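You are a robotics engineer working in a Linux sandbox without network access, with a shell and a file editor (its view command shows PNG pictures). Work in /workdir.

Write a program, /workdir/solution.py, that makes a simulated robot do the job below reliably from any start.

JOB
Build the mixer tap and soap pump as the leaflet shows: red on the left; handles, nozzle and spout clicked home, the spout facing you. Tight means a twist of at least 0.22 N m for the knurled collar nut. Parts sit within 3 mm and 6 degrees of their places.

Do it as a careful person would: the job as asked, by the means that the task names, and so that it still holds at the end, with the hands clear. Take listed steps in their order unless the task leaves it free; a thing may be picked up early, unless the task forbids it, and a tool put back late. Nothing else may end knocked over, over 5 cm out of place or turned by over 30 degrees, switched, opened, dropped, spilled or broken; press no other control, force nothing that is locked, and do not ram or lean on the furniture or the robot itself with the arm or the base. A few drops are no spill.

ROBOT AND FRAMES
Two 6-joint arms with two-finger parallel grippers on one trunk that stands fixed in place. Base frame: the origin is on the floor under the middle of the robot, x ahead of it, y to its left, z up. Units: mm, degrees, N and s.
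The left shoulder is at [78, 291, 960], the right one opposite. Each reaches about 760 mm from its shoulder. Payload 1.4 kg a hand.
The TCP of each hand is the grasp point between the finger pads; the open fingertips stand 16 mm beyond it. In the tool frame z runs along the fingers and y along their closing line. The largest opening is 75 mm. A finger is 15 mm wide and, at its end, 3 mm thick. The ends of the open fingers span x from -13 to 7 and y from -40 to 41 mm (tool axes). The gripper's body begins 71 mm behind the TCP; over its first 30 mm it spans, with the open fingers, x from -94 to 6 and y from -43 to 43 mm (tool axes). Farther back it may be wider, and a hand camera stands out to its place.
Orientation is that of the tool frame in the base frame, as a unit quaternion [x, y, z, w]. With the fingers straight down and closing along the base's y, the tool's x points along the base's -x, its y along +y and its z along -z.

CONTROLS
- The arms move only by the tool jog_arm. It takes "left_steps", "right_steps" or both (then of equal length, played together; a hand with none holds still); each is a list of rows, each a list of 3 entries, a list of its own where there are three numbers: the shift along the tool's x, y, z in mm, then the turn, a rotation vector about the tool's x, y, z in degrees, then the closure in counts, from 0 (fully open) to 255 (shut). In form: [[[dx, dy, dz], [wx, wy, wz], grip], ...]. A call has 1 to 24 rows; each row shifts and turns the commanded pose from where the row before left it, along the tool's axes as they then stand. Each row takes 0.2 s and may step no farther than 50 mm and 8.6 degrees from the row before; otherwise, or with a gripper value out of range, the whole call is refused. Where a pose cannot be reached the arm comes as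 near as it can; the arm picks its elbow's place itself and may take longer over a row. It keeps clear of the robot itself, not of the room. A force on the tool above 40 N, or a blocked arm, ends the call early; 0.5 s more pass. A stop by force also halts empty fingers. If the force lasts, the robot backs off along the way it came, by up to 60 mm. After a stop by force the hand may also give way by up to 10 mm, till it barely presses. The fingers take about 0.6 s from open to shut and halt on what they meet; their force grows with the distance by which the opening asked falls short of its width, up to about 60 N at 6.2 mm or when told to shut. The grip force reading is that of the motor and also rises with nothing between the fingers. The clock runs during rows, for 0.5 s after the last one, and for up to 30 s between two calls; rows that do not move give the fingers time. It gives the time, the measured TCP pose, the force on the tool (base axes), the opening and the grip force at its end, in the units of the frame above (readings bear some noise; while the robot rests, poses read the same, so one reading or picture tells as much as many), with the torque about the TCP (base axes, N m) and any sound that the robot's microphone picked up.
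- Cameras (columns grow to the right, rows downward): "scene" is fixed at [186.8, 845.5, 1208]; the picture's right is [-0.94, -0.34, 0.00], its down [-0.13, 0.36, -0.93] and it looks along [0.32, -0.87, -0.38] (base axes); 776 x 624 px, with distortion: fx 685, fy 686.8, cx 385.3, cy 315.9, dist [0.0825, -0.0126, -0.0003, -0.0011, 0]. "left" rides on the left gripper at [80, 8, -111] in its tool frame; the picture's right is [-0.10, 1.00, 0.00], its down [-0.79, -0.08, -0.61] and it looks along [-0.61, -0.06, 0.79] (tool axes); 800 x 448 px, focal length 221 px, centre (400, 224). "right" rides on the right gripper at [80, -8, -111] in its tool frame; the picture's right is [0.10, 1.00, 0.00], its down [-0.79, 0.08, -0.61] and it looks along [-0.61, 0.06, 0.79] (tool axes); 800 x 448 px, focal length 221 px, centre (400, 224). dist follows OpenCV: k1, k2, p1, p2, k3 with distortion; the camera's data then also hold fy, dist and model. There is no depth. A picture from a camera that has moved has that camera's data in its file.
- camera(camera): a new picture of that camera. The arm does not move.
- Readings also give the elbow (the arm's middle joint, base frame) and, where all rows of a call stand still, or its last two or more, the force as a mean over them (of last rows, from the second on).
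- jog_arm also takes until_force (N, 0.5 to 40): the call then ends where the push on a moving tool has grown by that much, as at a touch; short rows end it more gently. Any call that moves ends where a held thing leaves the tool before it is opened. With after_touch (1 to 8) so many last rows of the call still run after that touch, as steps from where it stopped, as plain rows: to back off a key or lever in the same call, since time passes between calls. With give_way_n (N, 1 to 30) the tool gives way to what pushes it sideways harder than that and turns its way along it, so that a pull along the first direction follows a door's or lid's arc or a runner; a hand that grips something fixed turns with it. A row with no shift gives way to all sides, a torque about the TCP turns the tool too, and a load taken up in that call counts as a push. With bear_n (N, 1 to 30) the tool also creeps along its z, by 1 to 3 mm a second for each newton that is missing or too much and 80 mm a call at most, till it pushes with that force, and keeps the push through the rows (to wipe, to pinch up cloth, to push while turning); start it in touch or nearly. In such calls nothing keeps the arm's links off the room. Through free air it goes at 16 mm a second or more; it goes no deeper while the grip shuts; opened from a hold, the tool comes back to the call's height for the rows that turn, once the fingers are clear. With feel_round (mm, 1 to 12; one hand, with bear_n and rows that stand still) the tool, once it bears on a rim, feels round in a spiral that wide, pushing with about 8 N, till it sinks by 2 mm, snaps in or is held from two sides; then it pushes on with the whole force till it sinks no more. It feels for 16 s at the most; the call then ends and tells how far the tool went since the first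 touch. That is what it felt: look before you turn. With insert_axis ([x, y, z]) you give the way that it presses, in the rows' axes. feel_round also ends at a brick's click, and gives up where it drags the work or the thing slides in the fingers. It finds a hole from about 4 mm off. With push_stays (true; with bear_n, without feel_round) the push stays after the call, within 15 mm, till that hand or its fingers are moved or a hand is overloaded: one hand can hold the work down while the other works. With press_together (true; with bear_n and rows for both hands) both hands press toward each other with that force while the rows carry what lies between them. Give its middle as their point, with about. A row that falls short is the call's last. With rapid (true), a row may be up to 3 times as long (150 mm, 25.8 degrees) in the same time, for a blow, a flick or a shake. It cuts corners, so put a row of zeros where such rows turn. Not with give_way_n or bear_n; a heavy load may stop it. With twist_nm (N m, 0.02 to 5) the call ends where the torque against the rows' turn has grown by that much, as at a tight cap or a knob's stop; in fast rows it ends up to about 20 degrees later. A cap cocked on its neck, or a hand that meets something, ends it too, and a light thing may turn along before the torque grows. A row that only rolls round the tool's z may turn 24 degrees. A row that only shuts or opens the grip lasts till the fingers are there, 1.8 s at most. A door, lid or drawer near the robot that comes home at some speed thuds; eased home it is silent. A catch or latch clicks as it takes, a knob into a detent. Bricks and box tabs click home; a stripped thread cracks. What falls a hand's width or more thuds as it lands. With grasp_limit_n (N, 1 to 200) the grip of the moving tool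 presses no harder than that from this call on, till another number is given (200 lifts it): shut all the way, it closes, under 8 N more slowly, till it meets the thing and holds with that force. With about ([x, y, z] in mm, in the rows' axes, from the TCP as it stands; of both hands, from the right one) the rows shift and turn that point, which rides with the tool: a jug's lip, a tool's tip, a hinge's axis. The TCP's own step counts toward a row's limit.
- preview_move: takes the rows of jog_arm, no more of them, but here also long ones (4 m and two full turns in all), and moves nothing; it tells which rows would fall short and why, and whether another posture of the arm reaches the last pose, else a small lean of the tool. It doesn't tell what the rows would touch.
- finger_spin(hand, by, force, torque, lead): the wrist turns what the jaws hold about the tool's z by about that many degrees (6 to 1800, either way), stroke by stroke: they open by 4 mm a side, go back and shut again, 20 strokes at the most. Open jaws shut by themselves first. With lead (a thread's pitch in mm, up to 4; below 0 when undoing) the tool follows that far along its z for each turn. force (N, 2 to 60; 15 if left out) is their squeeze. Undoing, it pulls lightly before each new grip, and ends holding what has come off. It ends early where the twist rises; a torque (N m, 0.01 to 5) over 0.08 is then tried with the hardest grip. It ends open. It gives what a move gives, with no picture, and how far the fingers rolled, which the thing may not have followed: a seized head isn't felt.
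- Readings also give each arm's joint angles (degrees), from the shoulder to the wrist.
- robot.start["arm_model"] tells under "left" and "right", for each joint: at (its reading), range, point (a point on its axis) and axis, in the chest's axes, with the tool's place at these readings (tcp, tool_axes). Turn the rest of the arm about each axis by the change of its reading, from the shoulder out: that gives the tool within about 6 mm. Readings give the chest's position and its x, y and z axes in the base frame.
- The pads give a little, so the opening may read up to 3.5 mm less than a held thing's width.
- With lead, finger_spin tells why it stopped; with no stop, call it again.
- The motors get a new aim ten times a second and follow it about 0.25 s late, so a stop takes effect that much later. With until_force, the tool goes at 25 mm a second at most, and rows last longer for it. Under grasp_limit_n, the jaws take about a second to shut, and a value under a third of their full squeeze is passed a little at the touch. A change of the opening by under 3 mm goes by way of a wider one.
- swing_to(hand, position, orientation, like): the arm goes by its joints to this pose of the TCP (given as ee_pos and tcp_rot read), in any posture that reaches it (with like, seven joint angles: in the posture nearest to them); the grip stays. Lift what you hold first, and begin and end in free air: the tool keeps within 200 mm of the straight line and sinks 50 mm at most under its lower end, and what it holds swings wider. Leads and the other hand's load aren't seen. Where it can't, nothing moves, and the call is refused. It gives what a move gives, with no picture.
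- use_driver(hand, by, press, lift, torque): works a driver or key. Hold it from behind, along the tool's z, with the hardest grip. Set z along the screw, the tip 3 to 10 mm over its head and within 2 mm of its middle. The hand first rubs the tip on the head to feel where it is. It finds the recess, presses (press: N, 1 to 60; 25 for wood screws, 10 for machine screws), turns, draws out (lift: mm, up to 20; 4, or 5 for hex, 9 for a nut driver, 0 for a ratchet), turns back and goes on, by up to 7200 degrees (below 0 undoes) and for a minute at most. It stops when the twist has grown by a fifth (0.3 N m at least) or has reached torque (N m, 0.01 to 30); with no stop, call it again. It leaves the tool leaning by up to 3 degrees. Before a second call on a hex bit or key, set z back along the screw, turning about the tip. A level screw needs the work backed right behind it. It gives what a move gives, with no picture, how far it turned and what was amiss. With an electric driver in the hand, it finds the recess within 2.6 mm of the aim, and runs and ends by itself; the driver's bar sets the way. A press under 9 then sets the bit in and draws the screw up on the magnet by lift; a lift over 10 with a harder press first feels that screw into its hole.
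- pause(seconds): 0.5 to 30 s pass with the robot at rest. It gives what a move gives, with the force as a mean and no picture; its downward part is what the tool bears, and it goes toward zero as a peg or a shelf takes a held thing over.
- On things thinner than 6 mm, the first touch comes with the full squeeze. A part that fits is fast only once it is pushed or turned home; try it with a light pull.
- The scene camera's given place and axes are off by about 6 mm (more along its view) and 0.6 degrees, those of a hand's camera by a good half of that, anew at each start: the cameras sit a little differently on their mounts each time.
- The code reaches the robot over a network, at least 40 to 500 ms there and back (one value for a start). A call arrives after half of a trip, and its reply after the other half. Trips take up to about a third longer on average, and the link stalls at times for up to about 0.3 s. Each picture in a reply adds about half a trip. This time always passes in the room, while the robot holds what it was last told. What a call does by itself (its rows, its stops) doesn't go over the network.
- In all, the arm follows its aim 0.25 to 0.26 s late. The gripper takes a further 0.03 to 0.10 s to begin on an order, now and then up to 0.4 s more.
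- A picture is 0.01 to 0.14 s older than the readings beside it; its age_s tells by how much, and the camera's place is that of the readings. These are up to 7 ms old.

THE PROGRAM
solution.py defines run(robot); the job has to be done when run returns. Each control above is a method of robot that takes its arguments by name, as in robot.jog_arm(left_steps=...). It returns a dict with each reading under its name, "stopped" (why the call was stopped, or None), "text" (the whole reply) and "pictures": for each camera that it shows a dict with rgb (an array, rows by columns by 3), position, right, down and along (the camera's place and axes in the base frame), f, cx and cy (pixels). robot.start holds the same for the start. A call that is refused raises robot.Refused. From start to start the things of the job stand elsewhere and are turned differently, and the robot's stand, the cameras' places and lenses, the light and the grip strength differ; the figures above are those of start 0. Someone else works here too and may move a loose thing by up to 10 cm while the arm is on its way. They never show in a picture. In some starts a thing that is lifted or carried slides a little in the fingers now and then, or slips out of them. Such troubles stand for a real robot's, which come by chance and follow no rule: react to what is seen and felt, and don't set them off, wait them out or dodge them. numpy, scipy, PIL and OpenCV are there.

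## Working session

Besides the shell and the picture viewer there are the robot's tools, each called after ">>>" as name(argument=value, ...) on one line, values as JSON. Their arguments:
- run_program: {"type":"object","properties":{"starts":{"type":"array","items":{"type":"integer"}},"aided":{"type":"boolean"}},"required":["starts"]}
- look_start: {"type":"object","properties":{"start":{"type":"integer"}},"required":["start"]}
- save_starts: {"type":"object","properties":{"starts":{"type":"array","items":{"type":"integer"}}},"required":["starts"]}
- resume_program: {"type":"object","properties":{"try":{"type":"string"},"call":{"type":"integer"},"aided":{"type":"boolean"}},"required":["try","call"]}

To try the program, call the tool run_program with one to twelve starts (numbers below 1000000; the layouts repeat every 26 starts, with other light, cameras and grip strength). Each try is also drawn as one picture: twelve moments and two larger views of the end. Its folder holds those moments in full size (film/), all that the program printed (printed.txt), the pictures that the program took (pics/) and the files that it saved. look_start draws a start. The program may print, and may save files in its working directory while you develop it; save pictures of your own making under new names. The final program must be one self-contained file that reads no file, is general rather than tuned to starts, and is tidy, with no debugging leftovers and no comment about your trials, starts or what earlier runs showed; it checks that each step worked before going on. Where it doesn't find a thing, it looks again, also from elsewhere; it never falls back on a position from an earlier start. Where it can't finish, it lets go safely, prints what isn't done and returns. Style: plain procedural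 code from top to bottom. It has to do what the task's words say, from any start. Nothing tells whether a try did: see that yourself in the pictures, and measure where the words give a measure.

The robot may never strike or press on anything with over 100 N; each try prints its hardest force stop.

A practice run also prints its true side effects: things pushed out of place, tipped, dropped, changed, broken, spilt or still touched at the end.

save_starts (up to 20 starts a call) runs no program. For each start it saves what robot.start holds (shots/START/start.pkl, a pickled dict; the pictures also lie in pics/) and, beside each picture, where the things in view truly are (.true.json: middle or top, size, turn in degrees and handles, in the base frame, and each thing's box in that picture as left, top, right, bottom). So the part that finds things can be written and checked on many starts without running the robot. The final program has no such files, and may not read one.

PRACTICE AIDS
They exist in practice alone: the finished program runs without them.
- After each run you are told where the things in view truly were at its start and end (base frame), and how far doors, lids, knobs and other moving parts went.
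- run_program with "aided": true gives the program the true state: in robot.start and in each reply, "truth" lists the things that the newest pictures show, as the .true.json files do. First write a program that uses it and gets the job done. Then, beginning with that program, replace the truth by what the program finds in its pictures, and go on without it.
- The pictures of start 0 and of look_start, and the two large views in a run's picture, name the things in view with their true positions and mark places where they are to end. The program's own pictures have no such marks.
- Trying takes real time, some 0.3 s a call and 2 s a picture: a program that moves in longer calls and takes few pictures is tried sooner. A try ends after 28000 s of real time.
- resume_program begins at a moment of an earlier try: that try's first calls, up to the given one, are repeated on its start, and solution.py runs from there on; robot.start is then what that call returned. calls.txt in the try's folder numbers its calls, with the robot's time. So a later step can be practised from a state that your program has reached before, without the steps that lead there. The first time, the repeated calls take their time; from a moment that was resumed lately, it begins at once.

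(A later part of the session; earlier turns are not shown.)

```bash
cd /workdir/dev; for s in 2 5; do echo == $s; sed -e 's/  */ /g; s/\[ /[/g; s/ lag \[[^]]*\]//' ../runs/021_start$s/log.txt | awk '/ twist 9 /{p=1} /STEP shroud/{p=0} p' | grep -v travel | sed -e "s/{'[a-z_]*': \([0-9.]*\)}/{\1}/; s/TRUTH knurled collar nut//; s/the commanded pose.*//" | awk '/TWIST/{printf "%s", $0; getline; print " " $7,$8; next} {print}' | cut -c1-170 | head -62; done
```

```text
== 2
 twist 9 0.06
  [0. 75. 60.] tilt 0 yaw 51.0 [53. 67.]
 147 l 349.8 [-3.4 72.1 75.5] h37 t29.9 F [-2.5, 2.3, -1.2] M [-0.04, -0.01, -0.01] w 55.2 0.0 
 148 l 351.4 [-4.3 73.4 75.2] h37 t30.0 F [1.76, -0.95, 0.92] M [0.18, 0.23, 0.03] w 40.1 23.7 {25} 
 149 l 355.3 [-0.5 80.7 74.4] h-83 t29.9 F [-4.3, -0.3, 0.2] M [0.01, -0.38, 0.06] w 40.1 24.9 {0.12} 
 twist 10 0.08
  [0. 75. 59.] tilt 0 yaw -69.0 [52. 66.]
 150 l 359.6 [-3.1 72.2 74. ] h37 t29.9 F [-2.7, 1.6, 0.4] M [-0.01, -0.01, 0.01] w 55.5 0.1 
 151 l 361.5 [-4.3 72.7 73.8] h37 t29.9 F [-0.78, 0.53, -0.1] M [-0.12, -0.01, -0.02] w 40.3 25.7 {25} 
 152 l 364.3 [-4.4 77.6 72.7] h-26 t29.7 F [0.3, 0.8, 3.3] M [-0.16, -0.06, -0.16] w 40.3 26.0 {0.12} stopped in row 10 (left hand): the torque grew by the amount asked; 
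 twist 11 -0.16
  [0. 75. 59.] tilt 0 yaw -131.0 [52. 66.]
 153 l 366.6 [-5.5 75.3 75.9] h2 t30.4 F [0.4, 0.1, 0.1] M [-0.02, -0.02, -0.01] w 55.2 0.0 
 154 l 368.7 [-5.5 75.5 75.4] h2 t30.3 F [-0.4, 0.64, 0.71] M [0.07, -0.02, -0.02] w 40.3 24.5 {25} 
 155 l 370.0 [-5.5 75.6 75.5] h2 t30.3 F [0.0, -0.11, 0.14] M [0.08, -0.02, 0.07] w 39.7 50.4 {200} 
MARK seated 155
 156 l 371.1 [-5.2 76.6 75.8] h1 t30.3 F [1.7, 0.5, 1.5] M [-0.17, 0.05, 0.13] w 39.7 50.5 
 TWIST 0 0.12 -133.0 [52.
 157 l 372.6 [-5.2 76.9 75.6] h-2 t30.4 F [-1.51, 0.37, 0.85] M [-0.11, -0.08, 0.23] w 39.7 50.5 
 TWIST 1 0.23 -135.0 [52.
 158 l 373.7 [-5.1 77.4 75.6] h-4 t30.7 F [0.3, -0.2, 2.2] M [0.11, -0.06, 0.36] w 39.7 50.8 
 TWIST 2 0.36 -138.0 [52.
 159 l 375.1 [-4.9 77.9 75.1] h-7 t30.6 F [-0.01, -1.86, 2.74] M [0.16, -0.07, 0.45] w 39.7 51.0 
 TWIST 3 0.46 -141.0 [52.
 160 l 376.2 [-5. 77.7 75.7] h-9 t30.8 F [2.4, -2.2, 0.2] M [0.14, -0.02, 0.65] w 40.1 50.7 
 TWIST 4 0.65 -143.0 [52.
 161 l 378.3 [-4.9 78. 75.4] h-10 t30.7 F [-0.28, -1.13, 0.29] M [0.1, -0.02, 0.49] w 39.7 50.7 
 TWIST rest 0.5 h-12 t30.5
 163 l 382.3 [-5.1 77.8 119.9] h-13 t30.4 F [-0.97, 0.74, -0.38] M [0.0, 0.02, 0.01] w 54.0 0.1 
== 5
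 twist 9 0.04
  [0. -75. 60.] tilt 0 yaw 104.0 [53. 67.]
 147 r 323.9 [2. -80.2 76.1] h89 t30.2 F [-1.8, 0.3, -0.4] M [0.01, -0.02, -0.02] w 55.4 0.1 
 148 r 325.6 [0.3 -80.9 76.2] h89 t30.0 F [-0.94, -0.22, 0.17] M [-0.05, 0.25, 0.03] w 40.3 23.4 {25} 
 149 r 329.8 [-5.9 -72.1 74.7] h-31 t29.4 F [-3.8, -3.0, -0.3] M [0.07, -0.19, -0.02] w 40.5 23.1 {0.12} 
 twist 10 0.01
  [0. -75. 59.] tilt 0 yaw -16.0 [52. 67.]
 150 r 334.1 [1.5 -80.3 75.9] h89 t30.3 F [-3.6, -1.4, 0.1] M [-0.04, -0.04, -0.01] w 55.0 0.1 
 151 r 335.8 [0.3 -80.7 73.8] h89 t29.7 F [-1.8, -0.24, -0.12] M [-0.02, -0.15, 0.01] w 40.5 23.8 {25} 
 152 r 339.5 [-6.2 -71.8 73.1] h-31 t29.5 F [-3.0, -4.7, 0.3] M [0.36, -0.21, 0.06] w 40.5 23.9 {0.12} 
 twist 11 0.1
  [0. -75. 59.] tilt 0 yaw -136.0 [52. 66.]
 153 r 343.6 [1.7 -80.2 75.5] h89 t30.2 F [-2.4, -0.4, -0.4] M [-0.02, -0.04, -0.03] w 55.5 0.0 
 154 r 345.3 [0.1 -80.2 75.5] h89 t30.1 F [-0.86, -0.02, 0.19] M [-0.12, 0.35, 0.04] w 40.3 23.5 {25} 
 155 r 346.8 [-2.3 -79.9 74.7] h70 t30.0 F [-2.3, -0.4, -2.4] M [0.07, -0.02, -0.05] w 40.3 23.6 {0.12} stopped in row 4 (right hand): the torque grew by the amount asked
 twist 12 -0.06
  [0. -75. 59.] tilt 0 yaw -155.0 [52. 66.]
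 156 r 348.5 [-4.7 -79.5 73.6] h55 t30.2 F [2.0, 0.3, 0.0] M [0.03, 0.01, 0.01] w 55.0 0.0 
 157 r 350.4 [-5. -78.7 74.2] h55 t30.2 F [0.73, -0.12, 0.02] M [0.12, 0.15, 0.01] w 41.5 23.8 {25} 
 158 r 351.6 [-4.7 -79.2 74.1] h55 t30.2 F [0.94, -0.59, 0.25] M [-0.04, -0.15, 0.0] w 41.2 58.2 {200} 
MARK seated 158
 159 r 352.5 [-5. -78.9 74.2] h53 t30.3 F [1.3, -0.6, 2.5] M [0.06, 0.07, 0.2] w 41.2 57.9 
 TWIST 0 0.21 -157.0 [52.
 160 r 353.8 [-5.3 -78.6 74.3] h50 t30.2 F [1.87, -0.65, 0.95] M [0.12, 0.09, 0.23] w 41.2 57.4 
 TWIST 1 0.24 -159.0 [52.
 161 r 354.7 [-5.4 -78.7 74.5] h47 t30.3 F [3.9, -0.6, 1.0] M [0.22, 0.31, 0.45] w 41.2 57.1 
 TWIST 2 0.47 -162.0 [52.
 162 r 355.9 [-5.4 -78.6 74.2] h45 t30.3 F [1.45, -0.45, 0.11] M [0.02, 0.0, 0.43] w 41.4 57.8 
 TWIST 3 0.44 -163.0 [52.
 163 r 356.9 [-5. -78.1 74.2] h42 t30.0 F [2.0, -1.2, 0.9] M [0.03, 0.09, 0.45] w 41.4 57.0 
 TWIST 4 0.46 -164.0 [52.
 164 r 358.2 [-4.9 -77.3 74.4] h38 t30.3 F [2.12, 0.21, 0.49] M [0.03, 0.04, 0.28] w 40.6 55.6 
 TWIST 5 0.28 -164.0 [52.
 165 r 359.1 [-3.6 -77.4 74.7] h34 t30.6 F [3.6, 2.4, 0.5] M [-0.08, -0.07, 0.08] w 40.5 53.3 
 TWIST 6 0.08 -164.0 [52.
 166 r 360.4 [-4.8 -77.2 74.2] h32 t30.5 F [1.26, 0.61, 0.38] M [-0.04, -0.09, 0.26] w 39.7 51.3 
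 TWIST 7 0.26 -164.0 [52.
 167 r 361.3 [-4.8 -76.8 74.2] h30 t30.5 F [2.3, -0.6, 0.6] M [0.07, 0.09, 0.51] w 39.7 50.8 
 TWIST 8 0.52 -164.0 [52.
 168 r 362.6 [-4.6 -76.6 74.3] h28 t30.2 F [0.35, -1.27, -0.25] M [0.01, 0.04, 0.56] w 40.0 50.5 
 TWIST 9 0.57 -166.0 [52.
 169 r 363.5 [-4.8 -76.4 74.1] h26 t30.1 F [-0.6, -1.5, 0.2] M [0.24, -0.03, 0.76] w 40.2 51.0 
 TWIST 10 0.77 -168.0 [52.
 170 r 364.8 [-4.7 -75.8 74.2] h23 t30.3 F [2.01, -1.44, 0.28] M [0.07, 0.08, 0.77] w 40.2 51.1 
 TWIST 11 0.78 -171.0 [52.
 171 r 365.7 [-4.7 -75.5 74. ] h21 t30.3 F [1.2, -3.1, 1.0] M [0.21, 0.02, 0.94] w 40.0 51.9 
 TWIST 12 0.96 -172.0 [52.
 172 r 367.1 [-4.3 -75.5 74.2] h18 t30.5 F [1.65, -1.94, 0.0] M [0.04, 0.1, 0.96] w 40.1 52.7 
 TWIST 13 0.97 -173.0 [52.
 173 r 368.0 [-3.4 -75.1 74.5] h15 t30.5 F [2.7, -2.0, -0.5] M [0.07, 0.05, 1.01] w 40.6 55.0 
 TWIST 14 1.02 -174.0 [52.
 174 r 369.3 [-2.7 -74.6 74.5] h11 t30.7 F [2.36, -2.12, 0.0] M [0.07, 0.04, 0.8] w 41.1 56.7 
 TWIST 15 0.8 -174.0 [52.
 175 r 370.3 [-1.5 -74.3 74.7] h8 t31.0 F [3.6, -3.2, -1.5] M [0.19, 0.03, 0.78] w 41.1 57.2 
 TWIST 16 0.78 -174.0 [52.
 176 r 371.6 [-0.5 -74.2 74.7] h3 t31.5 F [2.43, -2.28, -0.06] M [0.06, -0.06, 0.55] w 41.0 55.8 
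 TWIST 17 0.55 -175.0 [52.
 177 r 372.5 [-1.3 -74.7 74.6] h0 t31.1 F [1.1, -1.5, 0.3] M [-0.27, -0.07, 0.41] w 41.0 55.7 
 TWIST 18 0.41 -175.0 [52.
 178 r 373.8 [-2.7 -74.6 74.8] h-4 t31.2 F [2.16, 0.3, -0.15] M [-0.36, -0.01, 0.17] w 40.7 53.5 
 TWIST 19 0.17 -175.0 [52.
 179 r 374.7 [-3.2 -74.8 74.9] h-8 t30.7 F [1.9, 0.4, 0.1] M [-0.23, -0.04, 0.11] w 40.2 51.6 
```

```bash
cd /workdir/dev; ls; wc -l src/*.py xlib.py x8.py; cat lg.sh rep.sh build.py
```

```text
base0.py
build.py
c1.py
dims.py
dims2.py
dims3.py
ef.py
f1.py
f2.py
f3.py
fing.pkl
geo.py
k1.py
kin.py
l1.py
lay.py
lg.sh
lib.py
mont.py
n1.py
n2.py
n3.py
n4.py
n5.py
n6.py
par.pkl
r1.py
rep.sh
s1.py
s2.py
sim0.py
src
t1.py
t2.py
t3.py
t4.py
t5.py
t6.py
t7.py
t8.py
t9.py
v1.py
v2.py
v3.py
v4.py
v5.py
vw.py
x1.py
x2.py
x3.py
x4.py
x5.py
x6.py
x7.py
x8.py
xl.py
xlib.py
zoom.py
  140 src/a_geometry.py
  170 src/b_shapes.py
   42 src/b_tparts.py
  139 src/c_vision.py
   79 src/d_motion.py
   20 src/dbg.py
  131 src/e_calibrate.py
  110 src/f_plan.py
  286 src/g_handle.py
   54 xlib.py
   96 x8.py
 1267 total
#!/bin/bash
# lg.sh run : compact log
d=$(ls -d /workdir/runs/$1* | head -1); sed -e 's/ lag \[[^]]*\]//; s/ M \[[^]]*\]//; s/  */ /g; s/\[ /[/g' $d/log.txt | cut -c1-${2:-200}; cat $d/printed.txt | tail -20
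#!/bin/bash
for d in /workdir/runs/$1*; do echo == $(basename $d); /workdir/dev/lg.sh $(basename $d) 260 | grep -E "${2:-STEP|PLAN|BASE|TRUTH|held|stopped|twist|locate|Error|reach}" | cut -c1-${3:-130}; tail -3 $d/printed.txt; done
import sys,glob,re
# build.py [main.py] [final]
args=sys.argv[1:]; final='final' in args; args=[a for a in args if a!='final']
files=sorted(glob.glob('/workdir/dev/src/[a-y]_*.py'))
lib=''.join(open(f).read() for f in files)
dbg=open('/workdir/dev/src/dbg.py').read()
open('/workdir/dev/lib.py','w').write(lib+dbg)
if args:
    src=lib+('' if final else dbg)+''.join(open(a).read() for a in args)
    if final: src=''.join(l for l in src.splitlines(True) if not l.rstrip().endswith('#D'))
    compile(src,'solution.py','exec'); open('/workdir/solution.py','w').write(src)
```

```bash
cd /workdir/dev; cat src/a_geometry.py src/b_shapes.py src/b_tparts.py
```

```text
"""Builds the mixer tap and the soap pump.

All places are in the tap's frame: the origin is on the deck under the spout socket, x points away
from the robot, y to the left and z up. Units are mm, degrees and N. Poses are 4 x 4 matrices.
"""
import cv2
import numpy as np
from scipy.optimize import least_squares
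from scipy.spatial.transform import Rotation
import pickle, time, os  #D
np.set_printoptions(precision=2, suppress=True, linewidth=220)  #D


class Unfinished(Exception):
    """A step could not be done."""


# ---------------------------------------------------------------- poses

X, Y, Z = np.eye(3)
DOWN = np.diag([-1.0, 1.0, -1.0])


def unit(v):
    return v / np.maximum(np.linalg.norm(v, axis=-1, keepdims=True), 1e-9)


def turn(vector):
    return Rotation.from_rotvec(vector, degrees=True).as_matrix()


def turn_of(T):
    return Rotation.from_matrix(T[:3, :3]).as_rotvec(degrees=True)


def pose(place=(0, 0, 0), axes=np.eye(3)):
    T = np.eye(4)
    T[:3, :3], T[:3, 3] = axes, place
    return T


def inv(T):
    return pose(-T[:3, 3] @ T[:3, :3], T[:3, :3].T)


def apply(T, points):
    return np.asarray(points, float) @ T[:3, :3].T + T[:3, 3]


def nudge(six):
    """The pose of three turns and three shifts."""
    return pose(six[3:6], turn(six[:3]))


def gap(A, B):
    """The three turns and three shifts that lead from A to B, in A's axes."""
    D = inv(A) @ B
    return np.r_[turn_of(D), D[:3, 3]]


def shifted(T, by):
    return pose(by) @ T


def swung(T, point, angle):
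    """T turned about the upright line through a point."""
    return pose(point, turn(Z * angle)) @ pose(-np.asarray(point, float)) @ T


def aim(heading, tilt):
    """Tool axes with a level closing line and the fingers tilted from straight down toward a heading."""
    return turn(Z * heading) @ turn(-Y * tilt) @ DOWN


def heading_of(v):
    return np.degrees(np.arctan2(v[1], v[0]))


def wrap(angle, period=360):
    return (angle + period / 2) % period - period / 2


def grid(*axes):
    return np.stack(np.meshgrid(*axes, indexing='ij'), -1).reshape(-1, len(axes)).astype(float)


# ---------------------------------------------------------------- the arms' geometry

SIDE = {'left': 1, 'right': -1}
OTHER = {'left': 'right', 'right': 'left'}
UPPER_ARM, FOREARM, WRIST, TOOL = 264.0, np.array([245.0, 0, 60]), 74.0, np.array([44.0, 0, 166.3])
STATE = {}


def forward(joints):
    """The tool's pose, seen from the arm's foot, for yaw, three pitches, side bend and roll."""
    A = turn(Z * joints[0])
    place = A @ [20, 0, 0]
    for pitch, link in ((joints[1], Z * UPPER_ARM), (joints[2] - 90, FOREARM), (joints[3] - 90, -Z * WRIST)):
        A = A @ turn(Y * pitch)
        place = place + A @ link
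    A = A @ turn(X * joints[4]) @ turn(Z * joints[5])
    return pose(place - A @ TOOL, A @ DOWN)


def inverse(T):
    """The joint angles for a tool pose seen from the arm's foot; the elbow is straight if it is too far."""
    wrist = apply(T, TOOL * [-1, 0, -1])
    yaw = heading_of(wrist)
    back = turn(-Z * yaw)
    pitch, bend, roll = Rotation.from_matrix(back @ T[:3, :3] @ DOWN).as_euler('YXZ', degrees=True)
    x, _, z = back @ wrist + turn(Y * pitch) @ (Z * WRIST) - [20, 0, 0]
    a, b = UPPER_ARM, np.linalg.norm(FOREARM)
    elbow = np.arccos(np.clip((x * x + z * z - a * a - b * b) / (2 * a * b), -1, 1))
    shoulder = np.degrees(np.arctan2(x, z) - np.arctan2(b * np.sin(elbow), a + b * np.cos(elbow)))
    elbow = np.degrees(elbow + np.arctan2(FOREARM[2], FOREARM[0]))
    return np.array([yaw, shoulder, elbow, pitch - shoulder - elbow + 180, bend, roll])


def true_pose(hand, joints, errors=None):
    """Where the tool really is in the tap's frame at these joint readings."""
    arm = STATE[hand]
    errors = arm['errors'] if errors is None else errors
    return arm['foot'] @ nudge(errors[6:12]) @ forward(joints + errors[:6]) @ nudge(errors[12:])


def joints_for(hand, T):
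    arm = STATE[hand]
    errors = arm['errors']
    return inverse(inv(arm['foot'] @ nudge(errors[6:12])) @ T @ inv(nudge(errors[12:]))) - errors[:6]


def reachable(hand, T, elbow=30):
    q = joints_for(hand, T)
    return q[2] - max(0, -STATE[hand]['errors'][2]) > elbow and abs(q[3]) < 85 and abs(q[4]) < 80 and abs(q[5]) < 113


def outward(hand, place):
    """The heading from the arm's foot to a place."""
    return heading_of(np.asarray(place)[:2] - STATE[hand]['foot'][:2, 3])


# ---------------------------------------------------------------- shapes
# A shape holds cones (end, radius, end, radius), rims (middle, axis, radius), straight edges (end, end)
# and boxes (the pose of the middle, with the half sizes in its last row).

def shape(cones=(), rims=(), edges=(), boxes=()):
    kinds = zip(('cones', 'rims', 'edges', 'boxes'), (cones, rims, edges, boxes), ((8,), (7,), (6,), (4, 4)))
    return {name: np.array(rows, float).reshape(-1, *size) for name, rows, size in kinds}


def joined(*shapes):
    return {name: np.concatenate([s[name] for s in (shape(),) + shapes]) for name in shape()}


def placed(s, T):
    cones, rims, edges, boxes = s['cones'], s['rims'], s['edges'], s['boxes'].copy()
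    boxes[:, :3] = T[:3, :3] @ boxes[:, :3] + np.outer(T[:3, 3], [0, 0, 0, 1])
    return shape(np.c_[apply(T, cones[:, :3]), cones[:, 3], apply(T, cones[:, 4:7]), cones[:, 7]],
                 np.c_[apply(T, rims[:, :3]), rims[:, 3:6] @ T[:3, :3].T, rims[:, 6]],
                 np.c_[apply(T, edges[:, :3]), apply(T, edges[:, 3:])], boxes)


def turned(profile, rims=()):
    """A round shape about z from the (radius, z) corners of its outline and those of its visible rims."""
    cones = [[0, 0, z0, r0, 0, 0, z1, r1] for (r0, z0), (r1, z1) in zip(profile, profile[1:]) if z1 > z0]
    return shape(cones, [[0, 0, z, 0, 0, 1, r] for r, z in rims])


def box(low, high):
    T = pose(np.add(low, high) / 2)
    T[3, :3] = np.subtract(high, low) / 2
    return shape(boxes=[T])


def block(low, high):
    """A box whose edges show."""
    corners = grid(*zip(low, high))
    edges = [np.r_[a, b] for i, a in enumerate(corners) for b in corners[:i] if np.sum(a != b) == 1]
    return joined(box(low, high), shape(edges=edges))


def rod(points, radii):
    return shape([np.r_[a, ra, b, rb] for a, ra, b, rb in zip(points, radii, points[1:], radii[1:])])


def outline(s, eye, spacing):
    """Points on the edges and silhouettes of a shape as seen from eye, and the directions they run in."""
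    a, ra, b, rb = s['cones'][:, :3], s['cones'][:, 3:4], s['cones'][:, 4:7], s['cones'][:, 7:]
    axis = unit(b - a)
    along = np.sum((eye - a) * axis, 1, keepdims=True)
    toward = eye - a - along * axis
    slope = (rb - ra) / np.linalg.norm(b - a, axis=1, keepdims=True)
    cosine = (ra + slope * along) / np.maximum(np.linalg.norm(toward, axis=1, keepdims=True), 1e-6)
    seen = np.abs(cosine[:, 0]) < 1
    sideways = np.cross(axis, unit(toward)) * np.sqrt(np.maximum(1 - cosine ** 2, 0))
    edges = [s['edges']]
    for out in (unit(toward) * cosine + sideways, unit(toward) * cosine - sideways):
        edges.append(np.c_[a + ra * out, b + rb * out][seen])
    edges = np.vstack(edges)
    run = edges[:, 3:] - edges[:, :3]
    i, part = spread_over(np.linalg.norm(run, axis=1) / spacing)
    points, directions = edges[i, :3] + part * run[i], unit(run[i])
    i, part = spread_over(2 * np.pi * s['rims'][:, 6] / spacing)
    rims = s['rims'][i]
    u = unit(np.cross(rims[:, 3:6], [0.6, 0.7, 0.3]))
    v = np.cross(rims[:, 3:6], u)
    cos, sin = np.cos(2 * np.pi * part), np.sin(2 * np.pi * part)
    return (np.vstack([points, rims[:, :3] + rims[:, 6:] * (cos * u + sin * v)]),
            np.vstack([directions, cos * v - sin * u]))


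def spread_over(amounts):
    """For so many samples per item: each sample's item and its fraction of the way along it."""
    counts = np.maximum(np.round(amounts), 1).astype(int)
    item = np.repeat(np.arange(len(counts)), counts)
    rank = np.arange(len(item)) - (np.cumsum(counts) - counts)[item]
    return item, ((rank + 0.5) / counts[item])[:, None]


def hidden(points, eye, s, skin=0.35):
    """Which points the shape hides from eye."""
    rays = eye - points
    covered = np.zeros(len(points), bool)
    for T in s['boxes']:
        start, way = apply(inv(T), points), rays @ T[:3, :3] + 1e-9
        u, v = (skin - T[3, :3] - start) / way, (T[3, :3] - skin - start) / way
        covered |= np.minimum(np.maximum(u, v).min(1), 1) > np.maximum(np.minimum(u, v).max(1), 0)
    for cone in s['cones']:
        length = np.linalg.norm(cone[4:7] - cone[:3])
        axis, slope = (cone[4:7] - cone[:3]) / length, (cone[7] - cone[3]) / length
        start = points - cone[:3]
        height, climb = start @ axis, rays @ axis + 1e-9
        trim = min(skin, length / 3)
        u, v = (trim - height) / climb, (length - trim - height) / climb
        first, last = np.maximum(np.minimum(u, v), 0), np.minimum(np.maximum(u, v), 1)
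        radius, growth = cone[3] - skin + slope * height, slope * climb
        qa = np.sum(rays * rays, 1) - climb ** 2 - growth ** 2
        qb = np.sum(start * rays, 1) - height * climb - radius * growth
        qc = np.sum(start * start, 1) - height ** 2 - radius ** 2
        t = np.array([first, last, np.clip(-qb / np.maximum(qa, 1e-9), first, last)])
        covered |= (last > first) & ((qa * t * t + 2 * qb * t + qc).min(0) < 0)
    return covered


def distances(points, s):
    """How far each point is from the shape; below 0 inside it."""
    nearest = np.full(len(points), 1e4)
    for T in s['boxes']:
        out = np.abs(apply(inv(T), points)) - T[3, :3]
        nearest = np.minimum(nearest, np.linalg.norm(np.maximum(out, 0), axis=1) + np.minimum(out.max(1), 0))
    for cone in s['cones']:
        length = np.linalg.norm(cone[4:7] - cone[:3])
        start = points - cone[:3]
        height = start @ (cone[4:7] - cone[:3]) / length
        radius = cone[3] + (cone[7] - cone[3]) * np.clip(height / length, 0, 1)
        side = np.sqrt(np.maximum(np.sum(start * start, 1) - height ** 2, 0)) - radius
        end = np.maximum(-height, height - length)
        nearest = np.minimum(nearest, np.hypot(np.maximum(side, 0), np.maximum(end, 0))
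                             + np.minimum(np.maximum(side, end), 0))
    return nearest


TABLE = -65.0
VALVE = turned([(28.1, 0), (28.1, 1.5), (24.5, 1.5), (24.5, 50), (16.2, 50), (16.2, 61.4)],
               [(28.1, 1), (24.5, 50), (16.2, 61.4), (12.2, 61.4)])
TAP = joined(block((-60, -215, -25), (60, 125, 0)), placed(VALVE, pose((0, 75, 0))), placed(VALVE, pose((0, -75, 0))),
             turned([(21, 10), (21, 62.2)], [(21, 62.2), (13.55, 62.2)]),
             shape(rims=[[0, -170, 0, 0, 0, 1, 12.1]]), box((-11, -75, 14), (11, 75, 36)))

# The left hand's visible finger edges in the tool's frame, when shut: finger, least opening, two ends.
FINGER_EDGES = np.array([
    [-1, 0, 6.3, -2.2, 15.2, 7.1, -6.6, -12.7], [-1, 0, 7.1, -6.6, -12.7, 6.4, -24.6, -53.4],
    [-1, 0, 6.4, -24.6, -53.4, 4.5, -25.8, -60.1], [-1, 0, 4.5, -25.8, -60.1, 5.0, -4.9, -60.5],
    [-1, 10, 5.6, 0.7, 15.7, 5.5, -3.7, -53.6], [-1, 15, -6.8, 0.3, 15.5, -44.0, -1.9, -23.9],
    [-1, 60, 4.5, -25.8, -60.1, -45.6, -23.6, -61.2], [-1, 60, 5.0, -4.9, -60.5, -16.0, -5.4, -60.1],
    [-1, 0, 6.3, -2.2, 15.2, 5.6, 0.7, 15.7], [1, 0, 6.3, 2.3, 15.2, 5.6, -0.7, 15.7],
    [1, 0, 6.3, 2.3, 15.2, 7.2, 6.7, -12.6], [1, 0, 7.2, 6.7, -12.6, 5.0, 22.1, -44.7],
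    [1, 50, 4.6, 23.9, -49.5, 3.3, 24.8, -67.8], [1, 60, 3.3, 24.8, -67.8, -38.3, 25.2, -67.4],
    [1, 15, -6.8, -0.3, 15.5, -45.5, 1.6, -27.8], [1, 50, 5.9, -31.0, -62.3, 6.1, -13.7, -62.5],
    [1, 50, 2.8, -35.4, -66.7, 4.9, -35.0, -72.0]])
BODY = np.vstack([grid([-94, 7], [-46, 46], [-61, -101]), grid([-12], [-34, 34], [-130])])
# Cuts through a finger from its tip to its root: z, far x, thickness.
FINGER_CUTS = np.array([[16, -7, 2.5], [9, -13, 3.5], [2, -20, 4.6], [-5, -26, 5.7], [-13, -34, 7], [-24, -44, 12],
                        [-35, -55, 17.5], [-47, -67, 23], [-60, -80, 26], [-72, -92, 26]])


def finger_shape(hand, width):
    rows = FINGER_EDGES[FINGER_EDGES[:, 1] <= width]
    ends = rows[:, 2:] + rows[:, :1] * width / 2 * np.r_[Y, Y]
    return shape(edges=ends * np.tile([1, SIDE[hand], 1], 2))


def finger_points(side, width, cuts=FINGER_CUTS):
    return np.array([[x, side * (width / 2 + y), z] for z, far, thick in cuts
                     for x in np.linspace(7, far, 4) for y in (0, thick)])


def finger_clouds(side, width):
    return [finger_points(side, width, cuts) for cuts in (FINGER_CUTS[:5], FINGER_CUTS[4:])]


def hand_balls(hand, width):
    """The fingers, gripper body, wrist and camera as balls in the tool's frame: middles and radii."""
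    fingers = np.vstack([finger_points(1, width), finger_points(-1, width)])
    body = grid(np.linspace(-84, -4, 5), np.linspace(-35, 35, 4), [-72, -92])
    wrist = np.array([[-44, 0, -125], [-44, 0, -165], [-60, 0, -215]])
    camera = np.array([[88, 9 * SIDE[hand], -121], [55, 6 * SIDE[hand], -124], [20, 3 * SIDE[hand], -126]])
    radii = np.r_[np.zeros(len(fingers)), np.full(len(body), 11), 36, 45, 55, 23, 10, 10]
    return np.vstack([fingers, body, wrist, camera]), radii


# ---------------------------------------------------------------- the parts

CARTRIDGE = turned([(11.9, 0), (11.9, 23), (7.2, 23), (7.2, 38), (4.2, 38), (4.2, 51)],
                   [(11.9, 0), (11.9, 4), (11.9, 23), (7.2, 23), (7.2, 30), (7.2, 35.5), (7.2, 37.7), (4.0, 51)])
NUT = turned([(21.2, 0), (21.2, 13.3), (20.3, 14.2)], [(21.2, 0.3), (21.2, 13.3), (20.3, 14.2), (7.8, 14.2)])
SHROUD = turned([(24.4, 0), (24.4, 18.1), (17.3, 23.5), (8, 25.2)], [(24.4, 0), (24.4, 18.1), (17.3, 23.5), (8, 25.2)])
RING = turned([(21.1, 0), (21.1, 11.2), (19.7, 13.1)], [(21.1, 0), (21.1, 11.2), (19.7, 13.1), (10.6, 13.1)])
BUSH = turned([(12.2, 0), (12.2, 26), (17, 26), (17, 35)], [(12.2, 0.7), (17, 26), (17, 35), (11.1, 35)])
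SPOKE = rod([[x, 0, 16.8] for x in (11.8, 24.1, 27, 30.8, 32.7)], [4.7, 3.8, 6.1, 6.1, 3.3])
HANDLE = joined(turned([(11.8, 0), (11.8, 24.5), (10.4, 27.1)], [(11.8, 0), (11.8, 24.5), (10.4, 27.1), (7.7, 27.5)]),
                *[placed(SPOKE, pose(axes=turn(Z * angle))) for angle in (0, 90, 180, 270)])
NOZZLE = joined(turned([(12.5, 0), (12.5, 21.7), (10.7, 24.1)], [(12.5, 0), (12.5, 21.7), (10.7, 24.1)]),
                rod([[12.5, 0, 18.4], [47, 0, 18.4], [53, 0, 12.6]], [3, 3, 3]))
FLANGE = turned([(11.5, 0), (11.5, 22.8), (19.9, 22.8), (19.9, 29.4), (14.5, 29.4), (14.5, 44)],
                [(11.5, 0.5), (19.9, 22.8), (19.9, 29.4), (14.5, 31.6), (14.5, 44), (9.8, 44)])
PUMP = turned([(8, 0), (8, 52.6), (12.6, 52.6), (12.6, 63.4), (6.4, 63.4), (6.4, 67.9), (4.2, 67.9), (4.2, 79)],
              [(12.6, 52.6), (12.6, 63.4), (6.4, 64.5), (6.4, 67.9), (4.2, 79)])
ARCH = [[55.4 * (1 - np.cos(a)), 0, 151 + 55.4 * np.sin(a)] for a in np.radians(np.arange(0, 181, 15))]
SPOUT = joined(turned([(9.5, 0), (9.5, 45), (12.3, 45), (12.3, 47.5)], [(9.5, 0), (12.3, 45), (12.3, 47.5)]),
               rod([[0, 0, 47.5], *ARCH, [110.8, 0, 140]], [8.9] * 15),
               placed(turned([(9.8, 126), (9.8, 140)], [(9.8, 126), (9.8, 140)]), pose(X * 110.8)))
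RACK = joined(block((-98, -28, 8), (-42, 28, 30.8)), block((-28, -28, 8), (28, 28, 61)), block((46, -28, 8), (102, 28, 50.6)))

ANY = np.arange(0, 360, 10)

# For each kind of part: its shape, the width at which it is gripped, the height of the fingers' lowest corner,
# the headings from which it may be gripped, the turns that leave it looking the same and how far to lift it free.
ROUND = dict(sides=ANY, turns=ANY, lift=35, tilts=(20, 25, 30, 35, 40, 45, 50))
KINDS = {
    'cartridge': dict(ROUND, shape=CARTRIDGE, width=14.4, corner=27),
    'nut': dict(ROUND, shape=NUT, width=42.4, corner=3),
    'shroud': dict(ROUND, shape=SHROUD, width=48.8, corner=5),
    'ring': dict(ROUND, shape=RING, width=42.2, corner=3),
    'bush': dict(ROUND, shape=BUSH, width=34, corner=26.5),
    'flange': dict(ROUND, shape=FLANGE, width=29, corner=33),
    'pump': dict(ROUND, shape=PUMP, width=25.2, corner=54.5, lift=70),
    'handle': dict(ROUND, shape=HANDLE, width=65.4, corner=10, sides=ANY[::9], turns=ANY[::9]),
    'nozzle': dict(ROUND, shape=NOZZLE, width=25, corner=6, sides=ANY[np.abs(wrap(ANY, 180)) <= 40], turns=[0]),
    'spout': dict(shape=SPOUT, width=17.8, corner=90, sides=[0], turns=[60, 70], lift=62, tilts=(45,)),
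}
```

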